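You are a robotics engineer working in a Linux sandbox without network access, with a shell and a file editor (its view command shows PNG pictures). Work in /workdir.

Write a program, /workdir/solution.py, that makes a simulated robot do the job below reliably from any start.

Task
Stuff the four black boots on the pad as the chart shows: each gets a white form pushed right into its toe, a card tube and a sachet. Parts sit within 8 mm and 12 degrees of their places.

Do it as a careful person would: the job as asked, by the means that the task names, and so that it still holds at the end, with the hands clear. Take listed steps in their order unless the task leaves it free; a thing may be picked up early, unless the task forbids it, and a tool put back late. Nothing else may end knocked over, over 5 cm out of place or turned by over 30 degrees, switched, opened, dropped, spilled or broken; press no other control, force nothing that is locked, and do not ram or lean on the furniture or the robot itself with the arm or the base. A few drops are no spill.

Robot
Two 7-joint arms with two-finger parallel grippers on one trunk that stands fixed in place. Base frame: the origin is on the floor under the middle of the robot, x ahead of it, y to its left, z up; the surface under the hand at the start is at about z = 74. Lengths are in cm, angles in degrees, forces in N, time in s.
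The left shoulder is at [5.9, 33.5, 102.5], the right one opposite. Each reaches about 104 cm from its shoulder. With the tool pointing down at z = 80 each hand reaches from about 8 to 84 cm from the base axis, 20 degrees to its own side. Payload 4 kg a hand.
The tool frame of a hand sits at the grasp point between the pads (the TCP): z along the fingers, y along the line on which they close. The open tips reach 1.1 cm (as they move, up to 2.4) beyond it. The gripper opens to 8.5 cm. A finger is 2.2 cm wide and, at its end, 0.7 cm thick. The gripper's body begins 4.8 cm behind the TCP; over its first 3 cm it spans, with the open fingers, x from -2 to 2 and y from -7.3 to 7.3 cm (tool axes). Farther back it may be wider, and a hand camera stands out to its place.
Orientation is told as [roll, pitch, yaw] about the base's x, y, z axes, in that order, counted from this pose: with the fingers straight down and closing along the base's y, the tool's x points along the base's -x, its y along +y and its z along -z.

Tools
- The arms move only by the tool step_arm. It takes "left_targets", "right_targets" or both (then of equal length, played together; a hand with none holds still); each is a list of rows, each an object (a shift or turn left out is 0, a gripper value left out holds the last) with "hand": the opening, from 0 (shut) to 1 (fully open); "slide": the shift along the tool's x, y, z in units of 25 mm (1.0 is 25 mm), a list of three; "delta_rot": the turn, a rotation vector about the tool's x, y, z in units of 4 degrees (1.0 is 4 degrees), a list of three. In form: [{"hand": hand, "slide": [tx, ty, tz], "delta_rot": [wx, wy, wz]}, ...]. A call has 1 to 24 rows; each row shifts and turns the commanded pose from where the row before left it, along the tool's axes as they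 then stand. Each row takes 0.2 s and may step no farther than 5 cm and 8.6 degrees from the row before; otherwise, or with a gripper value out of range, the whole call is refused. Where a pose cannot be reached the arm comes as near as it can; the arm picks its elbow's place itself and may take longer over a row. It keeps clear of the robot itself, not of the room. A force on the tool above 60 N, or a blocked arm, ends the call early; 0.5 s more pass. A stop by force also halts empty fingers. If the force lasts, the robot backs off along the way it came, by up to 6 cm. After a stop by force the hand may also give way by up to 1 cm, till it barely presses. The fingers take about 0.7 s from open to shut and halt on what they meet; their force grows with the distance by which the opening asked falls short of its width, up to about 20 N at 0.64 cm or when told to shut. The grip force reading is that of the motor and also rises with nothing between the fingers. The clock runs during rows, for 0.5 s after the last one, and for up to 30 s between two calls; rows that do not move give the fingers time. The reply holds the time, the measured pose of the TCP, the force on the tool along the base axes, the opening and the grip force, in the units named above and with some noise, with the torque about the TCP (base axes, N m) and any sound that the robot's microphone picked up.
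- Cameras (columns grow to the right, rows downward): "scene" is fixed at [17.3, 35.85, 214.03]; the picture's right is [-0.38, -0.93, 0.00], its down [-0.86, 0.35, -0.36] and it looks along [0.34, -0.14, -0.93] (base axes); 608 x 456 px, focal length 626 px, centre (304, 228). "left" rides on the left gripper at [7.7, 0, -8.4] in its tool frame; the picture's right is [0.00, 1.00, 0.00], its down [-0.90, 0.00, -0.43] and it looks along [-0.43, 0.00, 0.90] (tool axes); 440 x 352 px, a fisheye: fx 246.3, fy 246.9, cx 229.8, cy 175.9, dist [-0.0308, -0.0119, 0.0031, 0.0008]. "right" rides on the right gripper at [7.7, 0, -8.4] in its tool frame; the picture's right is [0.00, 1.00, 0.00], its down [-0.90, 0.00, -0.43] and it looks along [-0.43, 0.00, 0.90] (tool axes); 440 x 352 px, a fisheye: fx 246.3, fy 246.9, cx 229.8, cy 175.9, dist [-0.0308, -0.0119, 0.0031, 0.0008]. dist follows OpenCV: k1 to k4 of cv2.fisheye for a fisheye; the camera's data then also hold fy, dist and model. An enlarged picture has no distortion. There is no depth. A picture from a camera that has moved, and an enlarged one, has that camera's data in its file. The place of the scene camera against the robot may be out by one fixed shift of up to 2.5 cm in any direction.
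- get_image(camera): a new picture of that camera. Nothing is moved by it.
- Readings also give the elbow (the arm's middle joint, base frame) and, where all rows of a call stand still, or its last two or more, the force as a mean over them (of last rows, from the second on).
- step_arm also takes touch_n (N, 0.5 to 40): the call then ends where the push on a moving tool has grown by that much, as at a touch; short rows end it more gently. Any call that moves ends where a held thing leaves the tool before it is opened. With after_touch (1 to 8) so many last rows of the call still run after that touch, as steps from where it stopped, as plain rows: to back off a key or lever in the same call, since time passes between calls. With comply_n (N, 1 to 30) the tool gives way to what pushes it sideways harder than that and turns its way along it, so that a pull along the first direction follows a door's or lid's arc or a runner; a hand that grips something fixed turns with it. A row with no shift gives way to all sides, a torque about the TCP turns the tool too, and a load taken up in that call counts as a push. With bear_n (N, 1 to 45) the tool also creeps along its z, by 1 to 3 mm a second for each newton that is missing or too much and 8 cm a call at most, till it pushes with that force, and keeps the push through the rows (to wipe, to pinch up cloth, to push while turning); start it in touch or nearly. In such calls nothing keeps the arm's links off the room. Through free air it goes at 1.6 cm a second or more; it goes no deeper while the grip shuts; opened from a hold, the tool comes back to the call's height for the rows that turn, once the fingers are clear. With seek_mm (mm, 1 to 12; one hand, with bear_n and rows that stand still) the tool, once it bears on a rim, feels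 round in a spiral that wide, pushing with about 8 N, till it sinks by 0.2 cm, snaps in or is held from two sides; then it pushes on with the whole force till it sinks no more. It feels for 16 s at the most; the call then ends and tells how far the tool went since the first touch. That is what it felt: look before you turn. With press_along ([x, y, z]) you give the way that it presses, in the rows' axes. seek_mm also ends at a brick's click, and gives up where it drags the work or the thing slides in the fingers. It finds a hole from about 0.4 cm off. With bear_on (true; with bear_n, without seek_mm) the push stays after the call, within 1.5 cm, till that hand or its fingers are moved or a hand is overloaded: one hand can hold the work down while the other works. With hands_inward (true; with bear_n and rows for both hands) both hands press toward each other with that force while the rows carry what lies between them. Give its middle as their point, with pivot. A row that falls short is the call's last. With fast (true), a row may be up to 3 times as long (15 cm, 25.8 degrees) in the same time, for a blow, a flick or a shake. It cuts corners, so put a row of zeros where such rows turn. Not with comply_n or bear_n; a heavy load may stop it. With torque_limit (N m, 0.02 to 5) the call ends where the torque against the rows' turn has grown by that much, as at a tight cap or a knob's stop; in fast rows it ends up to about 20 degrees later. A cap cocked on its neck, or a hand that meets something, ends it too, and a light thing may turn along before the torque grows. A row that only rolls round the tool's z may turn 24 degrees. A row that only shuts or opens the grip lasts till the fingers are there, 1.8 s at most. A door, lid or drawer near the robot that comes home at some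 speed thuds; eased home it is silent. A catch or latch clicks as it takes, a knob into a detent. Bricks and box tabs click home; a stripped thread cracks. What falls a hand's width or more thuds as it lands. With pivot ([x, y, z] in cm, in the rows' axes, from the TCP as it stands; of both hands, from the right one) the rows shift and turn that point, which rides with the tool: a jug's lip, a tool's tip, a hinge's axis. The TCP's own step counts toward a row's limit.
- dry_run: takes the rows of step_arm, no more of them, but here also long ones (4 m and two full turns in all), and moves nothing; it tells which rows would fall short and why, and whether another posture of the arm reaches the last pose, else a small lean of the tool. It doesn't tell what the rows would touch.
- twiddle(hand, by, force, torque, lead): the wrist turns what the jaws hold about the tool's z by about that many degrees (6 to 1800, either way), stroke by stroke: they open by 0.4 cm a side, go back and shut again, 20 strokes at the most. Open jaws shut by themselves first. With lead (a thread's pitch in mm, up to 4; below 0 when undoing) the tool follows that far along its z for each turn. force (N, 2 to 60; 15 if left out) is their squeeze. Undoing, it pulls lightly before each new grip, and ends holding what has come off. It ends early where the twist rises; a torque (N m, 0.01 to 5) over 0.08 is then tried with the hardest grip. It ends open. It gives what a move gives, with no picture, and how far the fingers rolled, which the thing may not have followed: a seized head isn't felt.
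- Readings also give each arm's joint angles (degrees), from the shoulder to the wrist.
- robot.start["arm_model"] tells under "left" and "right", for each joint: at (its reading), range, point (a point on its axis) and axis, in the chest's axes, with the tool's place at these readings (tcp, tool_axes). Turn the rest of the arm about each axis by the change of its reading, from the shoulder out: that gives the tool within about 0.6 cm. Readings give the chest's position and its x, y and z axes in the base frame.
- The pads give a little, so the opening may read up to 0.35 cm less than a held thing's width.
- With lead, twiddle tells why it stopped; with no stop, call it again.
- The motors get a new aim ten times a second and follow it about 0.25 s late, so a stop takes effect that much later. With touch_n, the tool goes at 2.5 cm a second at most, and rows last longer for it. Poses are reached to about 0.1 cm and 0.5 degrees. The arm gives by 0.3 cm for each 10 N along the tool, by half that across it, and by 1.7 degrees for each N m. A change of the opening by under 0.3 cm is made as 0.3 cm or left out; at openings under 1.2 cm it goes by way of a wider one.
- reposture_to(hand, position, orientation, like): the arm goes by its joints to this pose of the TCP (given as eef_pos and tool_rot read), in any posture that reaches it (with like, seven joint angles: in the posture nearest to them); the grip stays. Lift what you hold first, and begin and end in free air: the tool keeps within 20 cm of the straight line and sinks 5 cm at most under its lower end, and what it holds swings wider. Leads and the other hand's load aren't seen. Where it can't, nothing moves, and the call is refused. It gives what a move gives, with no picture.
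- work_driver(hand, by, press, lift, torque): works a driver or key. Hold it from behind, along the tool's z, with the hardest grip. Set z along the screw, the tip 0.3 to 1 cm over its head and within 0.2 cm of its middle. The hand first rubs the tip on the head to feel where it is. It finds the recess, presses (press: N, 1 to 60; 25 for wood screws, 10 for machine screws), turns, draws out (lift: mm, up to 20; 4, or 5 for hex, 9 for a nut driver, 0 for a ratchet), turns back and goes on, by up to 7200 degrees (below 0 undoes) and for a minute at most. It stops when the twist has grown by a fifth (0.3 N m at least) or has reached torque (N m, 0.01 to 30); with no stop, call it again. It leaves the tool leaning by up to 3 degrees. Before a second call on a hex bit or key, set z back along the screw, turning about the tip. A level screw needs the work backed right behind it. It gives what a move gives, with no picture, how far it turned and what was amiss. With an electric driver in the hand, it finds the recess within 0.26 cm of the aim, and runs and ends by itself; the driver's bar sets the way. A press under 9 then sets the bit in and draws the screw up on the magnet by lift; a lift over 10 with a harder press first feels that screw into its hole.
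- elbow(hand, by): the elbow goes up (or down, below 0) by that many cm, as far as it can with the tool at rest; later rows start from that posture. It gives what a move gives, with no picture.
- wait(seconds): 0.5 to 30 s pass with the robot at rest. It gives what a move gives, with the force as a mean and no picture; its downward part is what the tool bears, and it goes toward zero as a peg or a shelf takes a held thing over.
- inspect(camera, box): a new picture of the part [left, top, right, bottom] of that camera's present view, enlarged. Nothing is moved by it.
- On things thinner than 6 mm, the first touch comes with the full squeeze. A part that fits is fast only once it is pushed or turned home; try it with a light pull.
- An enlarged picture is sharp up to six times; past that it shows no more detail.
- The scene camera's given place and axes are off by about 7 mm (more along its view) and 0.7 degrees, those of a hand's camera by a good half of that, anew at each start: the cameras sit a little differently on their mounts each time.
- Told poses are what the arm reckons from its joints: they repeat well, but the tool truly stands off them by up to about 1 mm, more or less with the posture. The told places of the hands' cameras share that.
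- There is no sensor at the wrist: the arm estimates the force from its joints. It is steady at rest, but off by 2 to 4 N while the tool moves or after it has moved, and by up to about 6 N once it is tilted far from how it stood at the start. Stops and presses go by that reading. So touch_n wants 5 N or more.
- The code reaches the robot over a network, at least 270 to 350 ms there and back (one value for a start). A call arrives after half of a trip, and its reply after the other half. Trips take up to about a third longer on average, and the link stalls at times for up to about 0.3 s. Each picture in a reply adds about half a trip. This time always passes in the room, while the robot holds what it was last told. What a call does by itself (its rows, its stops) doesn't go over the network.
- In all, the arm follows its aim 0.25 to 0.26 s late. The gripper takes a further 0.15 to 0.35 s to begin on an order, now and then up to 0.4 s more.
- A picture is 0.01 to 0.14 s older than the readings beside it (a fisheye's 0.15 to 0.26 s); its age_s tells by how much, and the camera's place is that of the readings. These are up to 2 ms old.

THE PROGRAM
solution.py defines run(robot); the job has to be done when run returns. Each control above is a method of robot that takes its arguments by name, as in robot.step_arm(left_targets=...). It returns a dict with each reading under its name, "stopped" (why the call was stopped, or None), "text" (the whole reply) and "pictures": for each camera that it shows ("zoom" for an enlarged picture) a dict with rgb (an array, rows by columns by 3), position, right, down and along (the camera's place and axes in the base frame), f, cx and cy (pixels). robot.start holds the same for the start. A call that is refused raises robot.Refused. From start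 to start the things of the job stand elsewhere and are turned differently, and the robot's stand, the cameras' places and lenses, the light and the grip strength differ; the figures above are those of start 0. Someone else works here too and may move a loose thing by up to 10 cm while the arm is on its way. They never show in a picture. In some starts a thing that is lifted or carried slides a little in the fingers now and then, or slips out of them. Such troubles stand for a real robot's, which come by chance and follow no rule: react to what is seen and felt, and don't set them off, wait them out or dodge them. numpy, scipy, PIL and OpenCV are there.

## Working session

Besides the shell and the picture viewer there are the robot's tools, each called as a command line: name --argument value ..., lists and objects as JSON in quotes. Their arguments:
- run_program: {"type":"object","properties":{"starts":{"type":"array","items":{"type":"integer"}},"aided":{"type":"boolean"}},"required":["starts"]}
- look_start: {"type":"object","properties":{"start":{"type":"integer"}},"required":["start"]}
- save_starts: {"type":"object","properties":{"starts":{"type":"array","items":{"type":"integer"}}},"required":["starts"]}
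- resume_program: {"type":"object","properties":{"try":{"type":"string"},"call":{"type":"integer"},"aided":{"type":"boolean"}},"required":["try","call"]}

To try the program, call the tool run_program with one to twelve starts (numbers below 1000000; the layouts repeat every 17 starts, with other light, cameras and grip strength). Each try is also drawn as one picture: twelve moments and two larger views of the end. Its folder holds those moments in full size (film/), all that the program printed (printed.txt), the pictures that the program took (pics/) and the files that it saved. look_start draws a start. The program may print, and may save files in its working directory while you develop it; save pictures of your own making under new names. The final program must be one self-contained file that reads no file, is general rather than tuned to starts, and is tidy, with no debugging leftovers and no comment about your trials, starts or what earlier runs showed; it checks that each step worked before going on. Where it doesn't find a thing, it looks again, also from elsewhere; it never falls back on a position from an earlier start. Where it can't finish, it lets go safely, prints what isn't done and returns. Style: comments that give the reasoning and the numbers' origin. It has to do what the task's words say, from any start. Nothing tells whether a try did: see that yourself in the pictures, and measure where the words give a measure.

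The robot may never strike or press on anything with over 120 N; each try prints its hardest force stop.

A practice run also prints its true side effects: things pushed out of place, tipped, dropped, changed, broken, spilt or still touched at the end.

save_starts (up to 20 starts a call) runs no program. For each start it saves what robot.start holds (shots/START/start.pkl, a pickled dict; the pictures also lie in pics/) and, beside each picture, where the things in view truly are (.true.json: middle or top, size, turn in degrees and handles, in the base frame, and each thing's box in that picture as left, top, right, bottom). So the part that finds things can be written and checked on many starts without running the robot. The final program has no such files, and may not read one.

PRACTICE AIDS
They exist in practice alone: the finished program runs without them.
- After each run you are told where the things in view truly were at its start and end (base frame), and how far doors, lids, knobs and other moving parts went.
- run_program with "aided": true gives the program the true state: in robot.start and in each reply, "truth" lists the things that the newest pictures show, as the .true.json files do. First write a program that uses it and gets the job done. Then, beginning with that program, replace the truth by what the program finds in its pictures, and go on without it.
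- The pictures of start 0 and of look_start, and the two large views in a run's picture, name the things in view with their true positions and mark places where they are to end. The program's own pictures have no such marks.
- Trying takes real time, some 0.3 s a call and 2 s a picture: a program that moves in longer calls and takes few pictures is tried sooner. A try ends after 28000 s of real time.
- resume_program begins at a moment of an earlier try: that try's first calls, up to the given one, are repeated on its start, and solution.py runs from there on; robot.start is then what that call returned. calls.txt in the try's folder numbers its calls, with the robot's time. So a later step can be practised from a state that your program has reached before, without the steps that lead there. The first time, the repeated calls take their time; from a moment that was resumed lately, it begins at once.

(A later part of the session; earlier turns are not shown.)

```bash
cd /workdir; cat > lg.sh <<'E'
#!/bin/bash
# lg.sh RUNDIR from to
awk -v a=$2 -v b=$3 '{n=substr($1,2)+0} n>=a && n<=b' runs/$1/log.txt | grep -v "\] boot 0\.\|tube_in\|refit boot\|would_reach\|\] tongue\|has_sachet\|reposture\|heard: thud\|\] hold" | sed 's/np.float64//g; s/  */ /g; s/\[ /[/g' | cut -c1-${4:-230}
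E
chmod +x lg.sh; for s in 4 7 12; do echo == $s; ./lg.sh 030_start$s 66 345 | grep -v "rummage \[[^]]*\]$"; done; echo == 9;  ./lg.sh 030_start9 66 310
```

```text
== 4
[69] refit form 0.65 [34.61 53.06 77. ] 2.9 err [0.01 0.06] yaw 3.0 tilt 3
[71] refit form 0.55 [34.64 53.09 77. ] 3.3 err [0.04 0.09] yaw 3.0 tilt 3
[74] took form left gap 0.68 tilt 61
[77] DROPPED form 8 0 0
[77] PRINT Trouble: the form slipped out.
[91] rummage [34.68 53.08 86.79] form[36.7 64. 77. ]0.58[0. 0. 1.]
[97] refit form 0.62 [36.9 63.76 77. ] -9.2 err [0.1 -0.04] yaw -9.0 tilt 3
[99] refit form 0.55 [36.79 63.99 77. ] -8.8 err [-0.01 0.19] yaw -9.0 tilt 3
[102] took form left gap 0.68 tilt 65
[122] RESULT form_step True t 270.4
[128] refit form 0.64 [55.38 53.25 77. ] -1.5 err [-0.02 0.15] yaw -2.0 tilt 3
[130] refit form 0.55 [55.5 53.22 77. ] -1.1 err [0.1 0.12] yaw -2.0 tilt 3
[133] took form left gap 0.68 tilt 61
[136] DROPPED form 14 20 0
[136] PRINT Trouble: the form slipped out.
[151] rummage [56.56 53.19 93.28] form[67.6 63.2 77. ]0.58[0. 0. 1.] form[49.9 54.5 77. ]0.48[0. 0. 1.]
[157] refit form 0.61 [49.93 54.44 77. ] -14.2 err [0.03 0.04] yaw -14.0 tilt 3
[159] refit form 0.57 [49.98 54.4 77. ] -14.2 err [0.08 -0. ] yaw -14.0 tilt 3
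[162] took form left gap 0.68 tilt 57
[182] RESULT form_step True t 427.1
[188] refit form 0.66 [67.62 63.27 77. ] -0.1 err [0.02 0.17] yaw -1.0 tilt 3
[190] refit form 0.61 [67.62 63.18 77. ] -0.3 err [0.02 0.08] yaw -1.0 tilt 3
[193] took form left gap 0.68 tilt 56
[196] DROPPED form 12 35 0
[196] PRINT Trouble: the form slipped out.
[207] rummage [65.64 65.79 87.99] form[59.1 70.2 77. ]0.57[0. 0. 1.]
[214] refit form 0.67 [59.13 69.99 77. ] -27.7 err [-0.17 -0.01] yaw -28.0 tilt 3
[217] took form left gap 0.65 tilt 48
[236] rummage [38.94 56.73 78.63] form[38.7 56.2 77. ]0.52[0. 0. 1.]
[246] refit form 0.62 [38.71 56.24 77. ] -29.1 err [0.01 0.04] yaw -29.0 tilt 3
[248] refit form 0.55 [38.73 56.21 77. ] -29.2 err [0.03 0.01] yaw -29.0 tilt 3
[251] took form left gap 0.68 tilt 57
[273] RESULT form_step True t 659.1
== 7
[69] refit form 0.60 [51.45 48.33 77. ] 1.3 err [0.15 0.03] yaw 1.0 tilt 3
[71] refit form 0.53 [51.46 48.41 77. ] 1.7 err [0.16 0.11] yaw 1.0 tilt 3
[74] took form left gap 0.67 tilt 61
[77] DROPPED form 8 0 0
[77] PRINT Trouble: the form slipped out.
[91] rummage [51.47 48.37 86.79] form[52. 58.5 77. ]0.53[0. 0. 1.]
[97] refit form 0.56 [52.3 58.44 77. ] -7.0 err [0.2 -0.06] yaw -7.0 tilt 3
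[99] refit form 0.56 [52.25 58.49 77. ] -7.2 err [0.15 -0.01] yaw -7.0 tilt 3
[102] took form left gap 0.67 tilt 65
[116] form_step.push_form stopped: stopped in row 16 (left hand): the force on the tool changed by as much as was asked; the 
[122] RESULT form_step True t 261.4
[128] refit form 0.60 [71.86 47.2 77. ] 0.5 err [0.16 -0. ] yaw 0.0 tilt 3
[130] refit form 0.56 [71.86 47.3 77. ] 0.5 err [0.16 0.1 ] yaw 0.0 tilt 3
[133] took form left gap 0.67 tilt 60
[136] DROPPED form 14 20 0
[136] PRINT Trouble: the form slipped out.
[152] rummage [72.87 47.15 93.35] form[73. 61.1 77. ]0.49[0. 0. 1.] form[64.4 47.9 77. ]0.45[0. 0. 1.]
[158] refit form 0.65 [72.99 61.03 77. ] 6.5 err [0.19 0.03] yaw 6.0 tilt 3
[160] refit form 0.59 [72.95 61.17 77. ] 6.6 err [0.15 0.17] yaw 6.0 tilt 3
[163] took form left gap 0.67 tilt 65
[183] RESULT form_step True t 413.6
[189] refit form 0.61 [64.49 47.91 77. ] -6.1 err [0.09 0.01] yaw -6.0 tilt 3
[191] refit form 0.54 [64.55 47.97 77. ] -5.6 err [0.15 0.07] yaw -6.0 tilt 3
[194] took form left gap 0.67 tilt 61
[197] DROPPED form 12 35 0
[197] PRINT Trouble: the form slipped out.
[205] recover.rummage said: ['left hand out of reach, approached as far as the arm can: row 1']
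[213] recover.rummage said: ['left hand out of reach, approached as far as the arm can: row 1']
[214] rummage [65.56 47.13 93.54] form[60.2 46.3 77. ]0.47[0. 0. 1.]
[221] refit form 0.57 [60.39 46.48 77. ] 14.2 err [0.19 0.08] yaw 13.0 tilt 3
[223] refit form 0.54 [60.24 46.66 77. ] 14.1 err [0.04 0.26] yaw 13.0 tilt 3
[226] took form left gap 0.67 tilt 65
[240] form_step.push_form stopped: stopped in row 15 (left hand): the force on the tool changed by as much as was asked; the 
[246] RESULT form_step True t 560.8
[338] PRINT Trouble: no form was found.
[339] RESULT form_step False t 811.1
== 12
[66] stock boot[39. 31.]0.76 boot[39. 19.]0.82 boot[39. 5.]0.81 boot[39. -6.]0.77 tube[59. -21.]0.79 tube[74. -15.]0.78 tube[49. -28.]0.77 tube[55. -38.]0.74 rack[37. -24.]0.77 form[55. 43.]0.61 form[60. 56.]0.55 form[36. 55.]0.49
[72] refit form 0.61 [35.89 54.86 77. ] -16.5 err [0.09 -0.04] yaw -16.0 tilt 3
[74] refit form 0.54 [35.91 54.78 77. ] -16.7 err [0.11 -0.12] yaw -16.0 tilt 3
[77] took form left gap 0.69 tilt 60
[80] DROPPED form 8 0 0
[80] PRINT Trouble: the form slipped out.
[94] rummage [35.89 54.78 86.8 ] form[37.5 42.5 77. ]0.54[0. 0. 1.]
[100] refit form 0.62 [60.22 55.66 77. ] -7.3 err [0.12 0.06] yaw -8.0 tilt 3
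[102] refit form 0.55 [60.12 55.66 77. ] -7.8 err [0.02 0.06] yaw -8.0 tilt 3
[105] took form left gap 0.69 tilt 56
[125] RESULT form_step True t 277.9
[131] refit form 0.59 [55.6 43.04 77. ] 3.4 err [0.2 0.04] yaw 3.0 tilt 3
[133] refit form 0.56 [55.59 43.06 77. ] 2.9 err [0.19 0.06] yaw 3.0 tilt 3
[136] took form left gap 0.69 tilt 56
[139] DROPPED form 14 20 0
[139] PRINT Trouble: the form slipped out.
[154] rummage [54.3 41.99 89.91] form[48.9 41.4 77. ]0.49[0. 0. 1.]
[162] refit form 0.63 [37.27 42.61 77. ] 1.8 err [-0.03 0.01] yaw 2.0 tilt 3
[164] refit form 0.56 [37.44 42.57 77. ] 2.0 err [0.14 -0.03] yaw 2.0 tilt 3
[167] took form left gap 0.69 tilt 60
[183] form_step.push_form stopped: stopped in row 15 (left hand): the force on the tool changed by as much as was asked; the 
[189] RESULT form_step True t 444.2
[197] refit form 0.46 [50.73 40.99 77. ] -11.0 err [-0.07 -0.11] yaw -9.0 tilt 3
[199] refit form 0.58 [50.93 40.97 77. ] -9.8 err [0.13 -0.13] yaw -9.0 tilt 3
[202] took form left gap 0.69 tilt 56
[205] DROPPED form 12 35 0
[205] PRINT Trouble: the form slipped out.
[225] rummage [51.94 43.04 90.74] form[47.9 50.4 77. ]0.46[0. 0. 1.]
[234] refit form 0.56 [48.06 50.35 77. ] -20.0 err [-0.04 -0.05] yaw -20.0 tilt 3
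[236] refit form 0.53 [48.18 50.31 77. ] -20.0 err [0.08 -0.09] yaw -20.0 tilt 3
[239] took form left gap 0.69 tilt 61
[255] form_step.push_form stopped: stopped in row 15 (left hand): the force on the tool changed by as much as was asked; the 
[261] RESULT form_step True t 624.1
[302] rummage [82.04 52.31 0. ] form[82.3 32.5 75.8]0.39[-0.13 0.71 -0.69]
[302] PRINT Trouble: no arm gets at the form.
[303] RESULT form_step False t 738.1
[309] refit tube 0.87 [58.75 -21.5 82. ] -30.0 err [-0.05 0. ] yaw -115.0 tilt 0
[312] took tube left gap 5.49 tilt 20
[313] tube_step.bring_tube said: ['left hand out of reach, approached as far as the arm can: row 6 (row 6: joint 4 at its end (1 is at the shoulder); short by 0.1 cm and 5.0 degrees)']
[315] DROPPED tube 8 18 0
[315] PRINT Trouble: the tube slipped out.
[317] recover said: ['left hand out of reach, approached as far as the arm can: row 3 (row 3: joint 4 at its end (1 is at the shoulder); short by 1.6 cm and 0.0 degrees)']
[332] rummage [59.05 -20.41 90.49] tube[74.2 -15.1 82. ]0.78[0. 0. 1.] tube[48.9 -27.7 82. ]0.74[0. 0. 1.] tube[66. -9.8 76.8]0.63[-1. 0. 0.]
[339] refit tube 0.81 [74.23 -15.14 82. ] 0.0 err [0.03 -0.04] yaw 80.0 tilt 0
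[342] took tube right gap 5.43 tilt 30
== 9
[69] refit form 0.58 [46.11 67.02 77. ] 2.5 err [0.01 -0.08] yaw 2.0 tilt 3
[71] refit form 0.54 [46.15 67.02 77. ] 2.0 err [0.05 -0.08] yaw 2.0 tilt 3
[74] took form left gap 0.66 tilt 61
[77] DROPPED form 8 0 0
[77] PRINT Trouble: the form slipped out.
[92] rummage [46.11 67. 86.81] form[46.7 52.9 77. ]0.51[0. 0. 1.]
[98] refit form 0.52 [46.78 52.87 77. ] -0.8 err [0.08 -0.13] yaw -1.0 tilt 3
[100] refit form 0.52 [46.83 52.84 77. ] -1.2 err [0.13 -0.16] yaw -1.0 tilt 3
[103] took form left gap 0.66 tilt 65
[123] RESULT form_step True t 270.2
[129] refit form 0.57 [66.53 67.88 77. ] 23.5 err [0.13 -0.22] yaw 24.0 tilt 3
[131] refit form 0.58 [66.58 67.95 77. ] 23.6 err [0.18 -0.15] yaw 24.0 tilt 3
[134] took form left gap 0.66 tilt 60
[137] DROPPED form 14 20 0
[137] PRINT Trouble: the form slipped out.
[148] rummage [64.88 67.2 89.26] form[68.4 53.7 77. ]0.50[0. 0. 1.]
[156] refit form 0.56 [68.52 53.66 77. ] 1.4 err [0.12 -0.04] yaw 1.0 tilt 3
[158] refit form 0.59 [68.5 53.64 77. ] 0.9 err [0.1 -0.06] yaw 1.0 tilt 3
[161] took form left gap 0.66 tilt 64
[187] RESULT form_step True t 426.6
[204] rummage [39.86 61.28 0. ]
[218] rummage [65.83 62.47 0. ] form[60.2 65. 77. ]0.48[0. 0. 1.]
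[222] refit form 0.55 [60.18 64.92 77. ] 26.3 err [0.18 -0.18] yaw 26.0 tilt 3
[224] refit form 0.51 [60.24 64.96 77. ] 26.2 err [0.24 -0.14] yaw 26.0 tilt 3
[227] took form left gap 0.66 tilt 61
[230] DROPPED form 12 35 0
[230] PRINT Trouble: the form slipped out.
[244] rummage [61.64 64.68 93.52] form[67.5 55. 76.9]0.59[-0.43 0.02 -0.9 ]
[252] refit form 0.41 [67.77 54.74 76.87] 86.2 err [0.36 -0.28] yaw 85.0 tilt 153
[254] PRINT Trouble: the form is not between the fingers.
[270] rummage [67.77 54.74 76.87] form[68.7 54.8 76.9]0.58[-0.43 -0.03 -0.9 ]
[278] refit form 0.36 [69.71 54.83 76.86] 80.3 err [1.11 -0.06] yaw 87.0 tilt 153
[280] PRINT Trouble: the form is not between the fingers.
[296] rummage [69.71 54.83 76.86] form[69.2 54.5 76.9]0.58[-0.43 -0.03 -0.9 ]
[304] refit form 0.39 [69.05 54.72 76.88] 80.2 err [0.05 0.13] yaw 79.0 tilt 153
[306] PRINT Trouble: the form is not between the fingers.
```

```bash
cd /workdir && ls && wc -l src/*.py && cat build.sh stub.py && cat src/a_a_doc.py src/a_base.py src/b_arm.py
```

```text
__pycache__
aided.py
ba.py
build.sh
cands.pkl
cl.npz
dev.py
drops.py
ds.py
exp1.py
exp2.py
fallback1.py
final.py
formS.npy
formfit.py
formfit2.py
formfit3.py
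formfit4.py
formp.npy
geo.py
grid.py
lay.py
lg.sh
lib.py
mont.py
moved.py
pics
plan1.py
plan2.py
plan3.py
plan4.py
racks.pkl
reach.py
rec.py
rect.py
rect2.py
ribs.npy
runs
sdf.npy
shapefit.py
shots
sift.pkl
solution.py
src
src_old17
src_old27
start0
stub.py
t.py
t1.py
t10.py
t11.py
t12.py
t13.py
t14.py
t15.py
t16.py
t17.py
t18.py
t19.py
t2.py
t20.py
t21.py
t22.py
t23.py
t24.py
t25.py
t26.py
t27.py
t28.py
t29.py
t3.py
t30.py
t31.py
t32.py
t33.py
t34.py
t35.py
t36.py
t37.py
t38.py
t39.py
t4.py
t40.py
t41.py
t42.py
t43.py
t44.py
t45.py
t46.py
t5.py
t6.py
t7.py
t8.py
t9.py
tabfit.py
v
vis.py
zooms.pkl
zs.py
    5 src/a_a_doc.py
  118 src/a_base.py
  193 src/b_arm.py
  309 src/d_view.py
  128 src/e_shapes.py
  203 src/f_things.py
   47 src/g_grips.py
  512 src/h_job.py
 1515 total
#!/bin/sh
cd /workdir; cat src/[a-z]_*.py > final.py
import sys; sys.path.insert(0,'/workdir')
from rec import drive
def run(robot): drive(robot)
"""Stuff four boots: a form into each toe, a card tube on each heel, a sachet down each tube.

Everything is found in the hand cameras' pictures, by fitting the things' outlines to the edges there. Each step
looks, acts on what it sees and looks again, until the look shows that it is done. Units: cm, degrees, N.
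"""
import contextlib
import copy
import itertools
from typing import NamedTuple

import cv2
import numpy as np
from scipy.interpolate import PchipInterpolator
from scipy.ndimage import gaussian_filter, map_coordinates
from scipy.optimize import least_squares
from scipy.spatial.transform import Rotation

TABLE = 74.0
X, Y, Z = np.eye(3)
YAWS = sorted(range(-165, 181, 15), key=abs)  # the least turn comes first and so wins a tie


class Trouble(Exception):
    """A step did not work out."""


class Lost(Trouble):
    """A step cannot be done, so trying again is of no use."""


def require(condition, complaint):
    if not condition:
        raise Trouble(complaint)


def first(choice):
    return choice[0]


# ---------------------------------------------------------------- poses (4 x 4, cm)

def pose(R=np.eye(3), p=(0, 0, 0)):
    M = np.eye(4)
    M[:3, :3], M[:3, 3] = R, p
    return M


def shift(x=0.0, y=0.0, z=0.0):
    return pose(p=(x, y, z))


def spin(rotvec):
    """A turn by a rotation vector in degrees."""
    return pose(Rotation.from_rotvec(rotvec, degrees=True).as_matrix())


def flat(x, y, z, yaw):
    return shift(x, y, z) @ spin(yaw * Z)


def turn_of(M):
    return Rotation.from_matrix(M[:3, :3]).as_rotvec(degrees=True)


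def heading(M):
    return np.degrees(np.arctan2(M[1, 0], M[0, 0]))


def inv(M):
    return np.linalg.inv(M)


def put(M, points):
    return np.asarray(points, float) @ M[:3, :3].T + M[:3, 3]


def norm(v):
    return np.linalg.norm(v, axis=-1)


def unit(v):
    return v / (norm(v)[..., None] + 1e-12)


def dot(a, b):
    return (a * b).sum(-1)


def cos(deg):
    return np.cos(np.radians(deg))


def sin(deg):
    return np.sin(np.radians(deg))


def axes_along(z, y):
    y = unit(y - dot(y, z) * z)
    return np.c_[np.cross(y, z), y, z]


def blend(A, B, s):
    M = A @ spin(s * turn_of(inv(A) @ B))
    M[:3, 3] = (1 - s) * A[:3, 3] + s * B[:3, 3]
    return M


def subdivide(poses, step, angle):
    """The poses after the first, with more between them so that no stride exceeds step and angle."""
    out = []
    for A, B in zip(poses, poses[1:]):
        D = inv(A) @ B
        n = max(1, int(np.ceil(max(norm(D[:3, 3]) / step, norm(turn_of(D)) / angle))))
        out += [blend(A, B, (i + 1) / n) for i in range(n)]
    return out


DOWN = spin(180 * Y)  # the tool at roll = pitch = yaw = 0; its camera is then on the robot's side


def pointing(azimuth, tilt):
    """The tool tilted from straight down toward the azimuth, the camera on its upper side."""
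    return spin(azimuth * Z) @ spin(-tilt * Y) @ spin(180 * Z) @ DOWN


# ---------------------------------------------------------------- the hand and the room

OPEN = 8.5
CLEAR = 96.5  # carrying height of the lowest point: the boots' pull tabs end at 94.1


def tip_reach(gap):
    """How far the fingertips stand beyond the TCP: they swing on 5.7 cm links, 2.4 cm when shut."""
    return 2.4 - 5.68 + np.sqrt(5.7 ** 2 - (gap / 2 - 0.61) ** 2)


def hand_points(gap):
    """Points on the hand's outline in the tool frame, measured in pictures of the gripper."""
    g, r = gap / 2, tip_reach(gap)
    knee = 6.35 + 0.22 * g
    finger = [(1.1, g + 0.65, r), (1.1, g + 1.3, r - 1.1), (1.1, g + 1.3, r - 3.7), (1.95, g + 2.9, r - 4.7),
              (1.4, knee, -6.6), (2.0, 4.2, -8.5), (3.0, 3.0, -14)]
    lines = [finger, [(1.1, g, r), (1.1, g, r - 3.7), (2.0, 1.0, -4.8), (2.0, 0, -4.8)]]
    points = [np.linspace(a, b, 5) * (sx, sy, 1) for line in lines for a, b in zip(line, line[1:])
              for sx in (-1, 1) for sy in (-1, 1)]
    points.append(list(itertools.product((-5.7, 4.5, 7, 9.7), (-2, 0, 2), (-7, -9.5, -12))))  # camera and its mount
    points.append([(5 * cos(a), 5 * sin(a), z) for a in range(0, 360, 45) for z in range(-36, -14, 3)])  # wrist
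    return np.vstack(points)


def clearance(poses, points, columns):
    """Least distance of points that ride on the poses from the table and from upright columns (x, y, radius, top)."""
    P = np.vstack([put(M, points) for M in poses])
    least = P[:, 2].min() - TABLE
    P = P[P[:, 2] < 104]
    if len(P):
        C = columns[((columns[:, :2] > P[:, :2].min(0) - 8) & (columns[:, :2] < P[:, :2].max(0) + 8)).all(1)]
        aside = np.hypot(P[:, None, 0] - C[:, 0], P[:, None, 1] - C[:, 1]) - C[:, 2]
        least = np.maximum(aside, P[:, None, 2] - C[:, 3]).min(initial=least)
    return least


# ---------------------------------------------------------------- an arm

UPPER, FORE, WRIST = 42.1, 31.45, 31.0  # link lengths, from the arm model


class Arm:
    def __init__(self, robot, side):
        self.robot, self.side = robot, side
        joint = np.array(robot.start["arm_model"][side]["point"]) + robot.start["chest position"]
        self.shoulder = np.r_[joint[0, :2], joint[1, 2]]
        self.note(robot.start)
        self.aim = self.pose  # rows count from the commanded pose, so it is tracked here
        self.outward = 1 if side == "left" else -1
        self.calibration = ()
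        self.load = self.view = None

    def note(self, reply):
        read = lambda name: reply[f"{self.side}_{name}"]
        R = Rotation.from_euler("xyz", read("tool_rot"), degrees=True).as_matrix()
        self.pose = pose(R, read("eef_pos")) @ DOWN
        self.gap, self.stopped = read("finger_gap"), reply["stopped"]
        self.elbow_low = read("elbow")[0] > 22 and read("elbow")[2] < 110  # over the table and near the boots' tops

    def as_view(self, picture):
        # The camera's place is reckoned from the tool's, since it is the tool that has to meet what is seen.
        return View({**picture, "position": put(self.pose, CAMERA[:3, 3])}, self.gap, *self.calibration)

    def look(self):
        self.view = self.as_view(self.robot.get_image(camera=self.side)["pictures"][self.side])
        return self.view

    def zoom(self, point):
        """The last view again, enlarged 5.5 times round a point."""
        u, v = self.view.project(point).round().astype(int).tolist()
        reply = self.robot.inspect(camera=self.side, box=[u - 40, v - 32, u + 40, v + 32])
        return self.as_view(reply["pictures"]["zoom"])

    def slack(self, poses, roll=True):
        """Degrees to spare at the tightest joint for each pose, with the elbow swung up to 45 degrees aside."""
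        M = np.asarray(poses)[..., None, :, :]
        t = M[..., :3, 2]
        v = M[..., :3, 3] - WRIST * t - self.shoulder
        d, e = norm(v), unit(v)
        angle = lambda c: np.degrees(np.arccos(np.clip(c, -1, 1)))
        lift = angle((UPPER ** 2 + d ** 2 - FORE ** 2) / (2 * UPPER * d))[..., None]
        up = unit(Z - e * e[..., 2:])
        swing = np.arange(-45, 46, 15)[:, None]
        upper = cos(lift) * e + sin(lift) * (cos(swing) * up + sin(swing) * np.cross(e, up))
        fore = unit(v - UPPER * upper)
        bend = angle((d ** 2 - UPPER ** 2 - FORE ** 2) / (2 * UPPER * FORE))
        # Joint 4 ends at 145 and loses its grip on the distance near 0, joint 6 ends at 117, joint 7 at 175.
        spare = np.minimum(np.minimum(bend - 20, 141 - bend), 113 - angle(dot(fore, t)))
        spare = np.where(d > UPPER + FORE, -20 - d + UPPER + FORE, spare)
        if roll:
            hinge = unit(np.cross(fore, t))
            hinge *= np.where(dot(hinge, np.cross(upper, fore)) < 0, -1, 1)[..., None]
            spare = np.minimum(spare, 168 - angle(-dot(hinge, M[..., :3, 1])))
        return (spare - 0.1 * abs(swing[:, 0])).max(-1)

    def rows(self, poses):
        steps = [inv(A) @ B for A, B in zip([self.aim] + poses, poses)]
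        return [{"slide": list(D[:3, 3] / 2.5), "delta_rot": list(turn_of(D) / 4)} for D in steps]

    def move(self, *goals, step=4.0, angle=7.5, gap=None, **options):
        """Go through the goals in straight lines; False if the move was stopped."""
        poses = subdivide([self.aim, *goals], step, angle)
        for i in range(0, len(poses), 24):
            part = poses[i:i + 24]
            rows = self.rows(part)
            if gap is not None:
                rows[0]["hand"] = min(1.0, gap / OPEN)
            self.note(self.robot.step_arm(**{f"{self.side}_targets": rows}, **options))
            short = norm(self.pose[:3, 3] - part[-1][:3, 3]) > 1.5
            if self.stopped or short:
                self.aim = self.pose
                return False
            self.aim = blend(part[-1], self.pose, 0.3)  # bleeds off any error in the tracked aim
        return True

    def grip(self, gap):
        self.note(self.robot.step_arm(**{f"{self.side}_targets": [{"hand": min(1.0, gap / OPEN)}]}))

    def let_go(self, gap=None):
        self.grip(gap or self.load.grip.release)
        self.load = None

    def would_reach(self, poses):
        keep = np.unique(np.linspace(0, len(poses) - 1, 24).round().astype(int))
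        try:
            reply = self.robot.dry_run(**{f"{self.side}_targets": self.rows([poses[i] for i in keep])})
        except self.robot.Refused:
            return False
        return "fall short" not in reply["text"]

    def within_reach(self, M, spare=0):
        """The pose, slid toward or away from the shoulder by as little as brings it within reach."""
        out = unit((M[:3, 3] - WRIST * M[:3, 2] - self.shoulder) * (1, 1, 0))
        tries = np.repeat(M[None], 61, 0)
        tries[:, :3, 3] += np.array(sorted(range(-40, 21), key=abs))[:, None] * out
        return tries[np.argmax(self.slack(tries, roll=False) >= spare)]

    def route(self, A, B, body, extra_turn=0):
        """Up from A till the body is above everything, across, and down to B."""
        raised = lambda M: shift(z=max(0, CLEAR - put(M, body)[:, 2].min())) @ M
        axis = np.cross(A[:3, 2], B[:3, 2])
        swing = unit(axis) * np.degrees(np.arctan2(norm(axis), A[:3, 2] @ B[:3, 2]))
        twist = turn_of(inv(spin(swing) @ A) @ B)[2]
        twist -= extra_turn * np.sign(twist)
        a, b = raised(A)[:3, 3], raised(B)[:3, 3]
        n = int(max(norm(b - a) / 4, np.hypot(norm(swing), twist) / 7.5)) + 2
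        across = [raised(pose((spin(s * swing) @ A @ spin(s * twist * Z))[:3, :3], a + s * (b - a)))
                  for s in np.linspace(0, 1, n)]
        rise, sink = subdivide([A, across[0]], 3, 7.5), subdivide([across[-1], B], 3, 7.5)
        # The doubled corners let the arm, which follows late, catch up before it turns.
        return [self.within_reach(M) for M in rise + across + across[-1:] + sink[:-1]] + [B]

    def unwind(self, goal):
        """Go by the joints to high above the goal, into a posture with the shoulder and the wrist unwound."""
        high = lambda M: self.within_reach(shift(z=max(0, 117 - M[2, 3])) @ M)  # it may sink by 5 and swing a load of 16
        self.move(high(self.aim))
        M = high(goal)
        angles = Rotation.from_matrix((M @ inv(DOWN))[:3, :3]).as_euler("xyz", degrees=True)
        try:
            self.note(self.robot.reposture_to(hand=self.side, position=list(M[:3, 3]), orientation=list(angles),
                                              like=[0, 30, 0, 80, 0, 70, 0]))
        except self.robot.Refused:
            pass
        self.aim = self.pose

    def finds_way(self, goal, gap=None, then=()):
        """A way over the top of everything to a posture from which the poses in then are in reach too, or None."""
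        body = hand_points(self.gap if gap is None else gap)
        if self.load:
            body = np.vstack([body, put(self.load.in_hand, self.load.hull)])
        for attempt, extra_turn in enumerate((0, 360, 0, 360)):
            if attempt == 2:
                self.unwind(goal)
            way = self.route(self.aim, goal, body, extra_turn)
            if self.would_reach(way + subdivide([goal, *then], 3, 7.5)):
                return way

    def follow(self, way, gap=None):
        arrived = self.move(*way, step=4.6, angle=8.2, gap=gap)  # a row may be 5 cm and 8.6 degrees long
        if self.elbow_low:
            self.note(self.robot.elbow(hand=self.side, by=15))
        return arrived and not self.elbow_low

    def travel(self, goal, gap=None, then=()):
        way = self.finds_way(goal, gap, then)
        require(way, f"the {self.side} arm finds no way to {goal[:3, 3].round()}")
        return self.follow(way, gap)

    def park(self):
        self.travel(shift(36, 58 * self.outward, 112) @ pointing(40 * self.outward, 10), None if self.load else OPEN)
```

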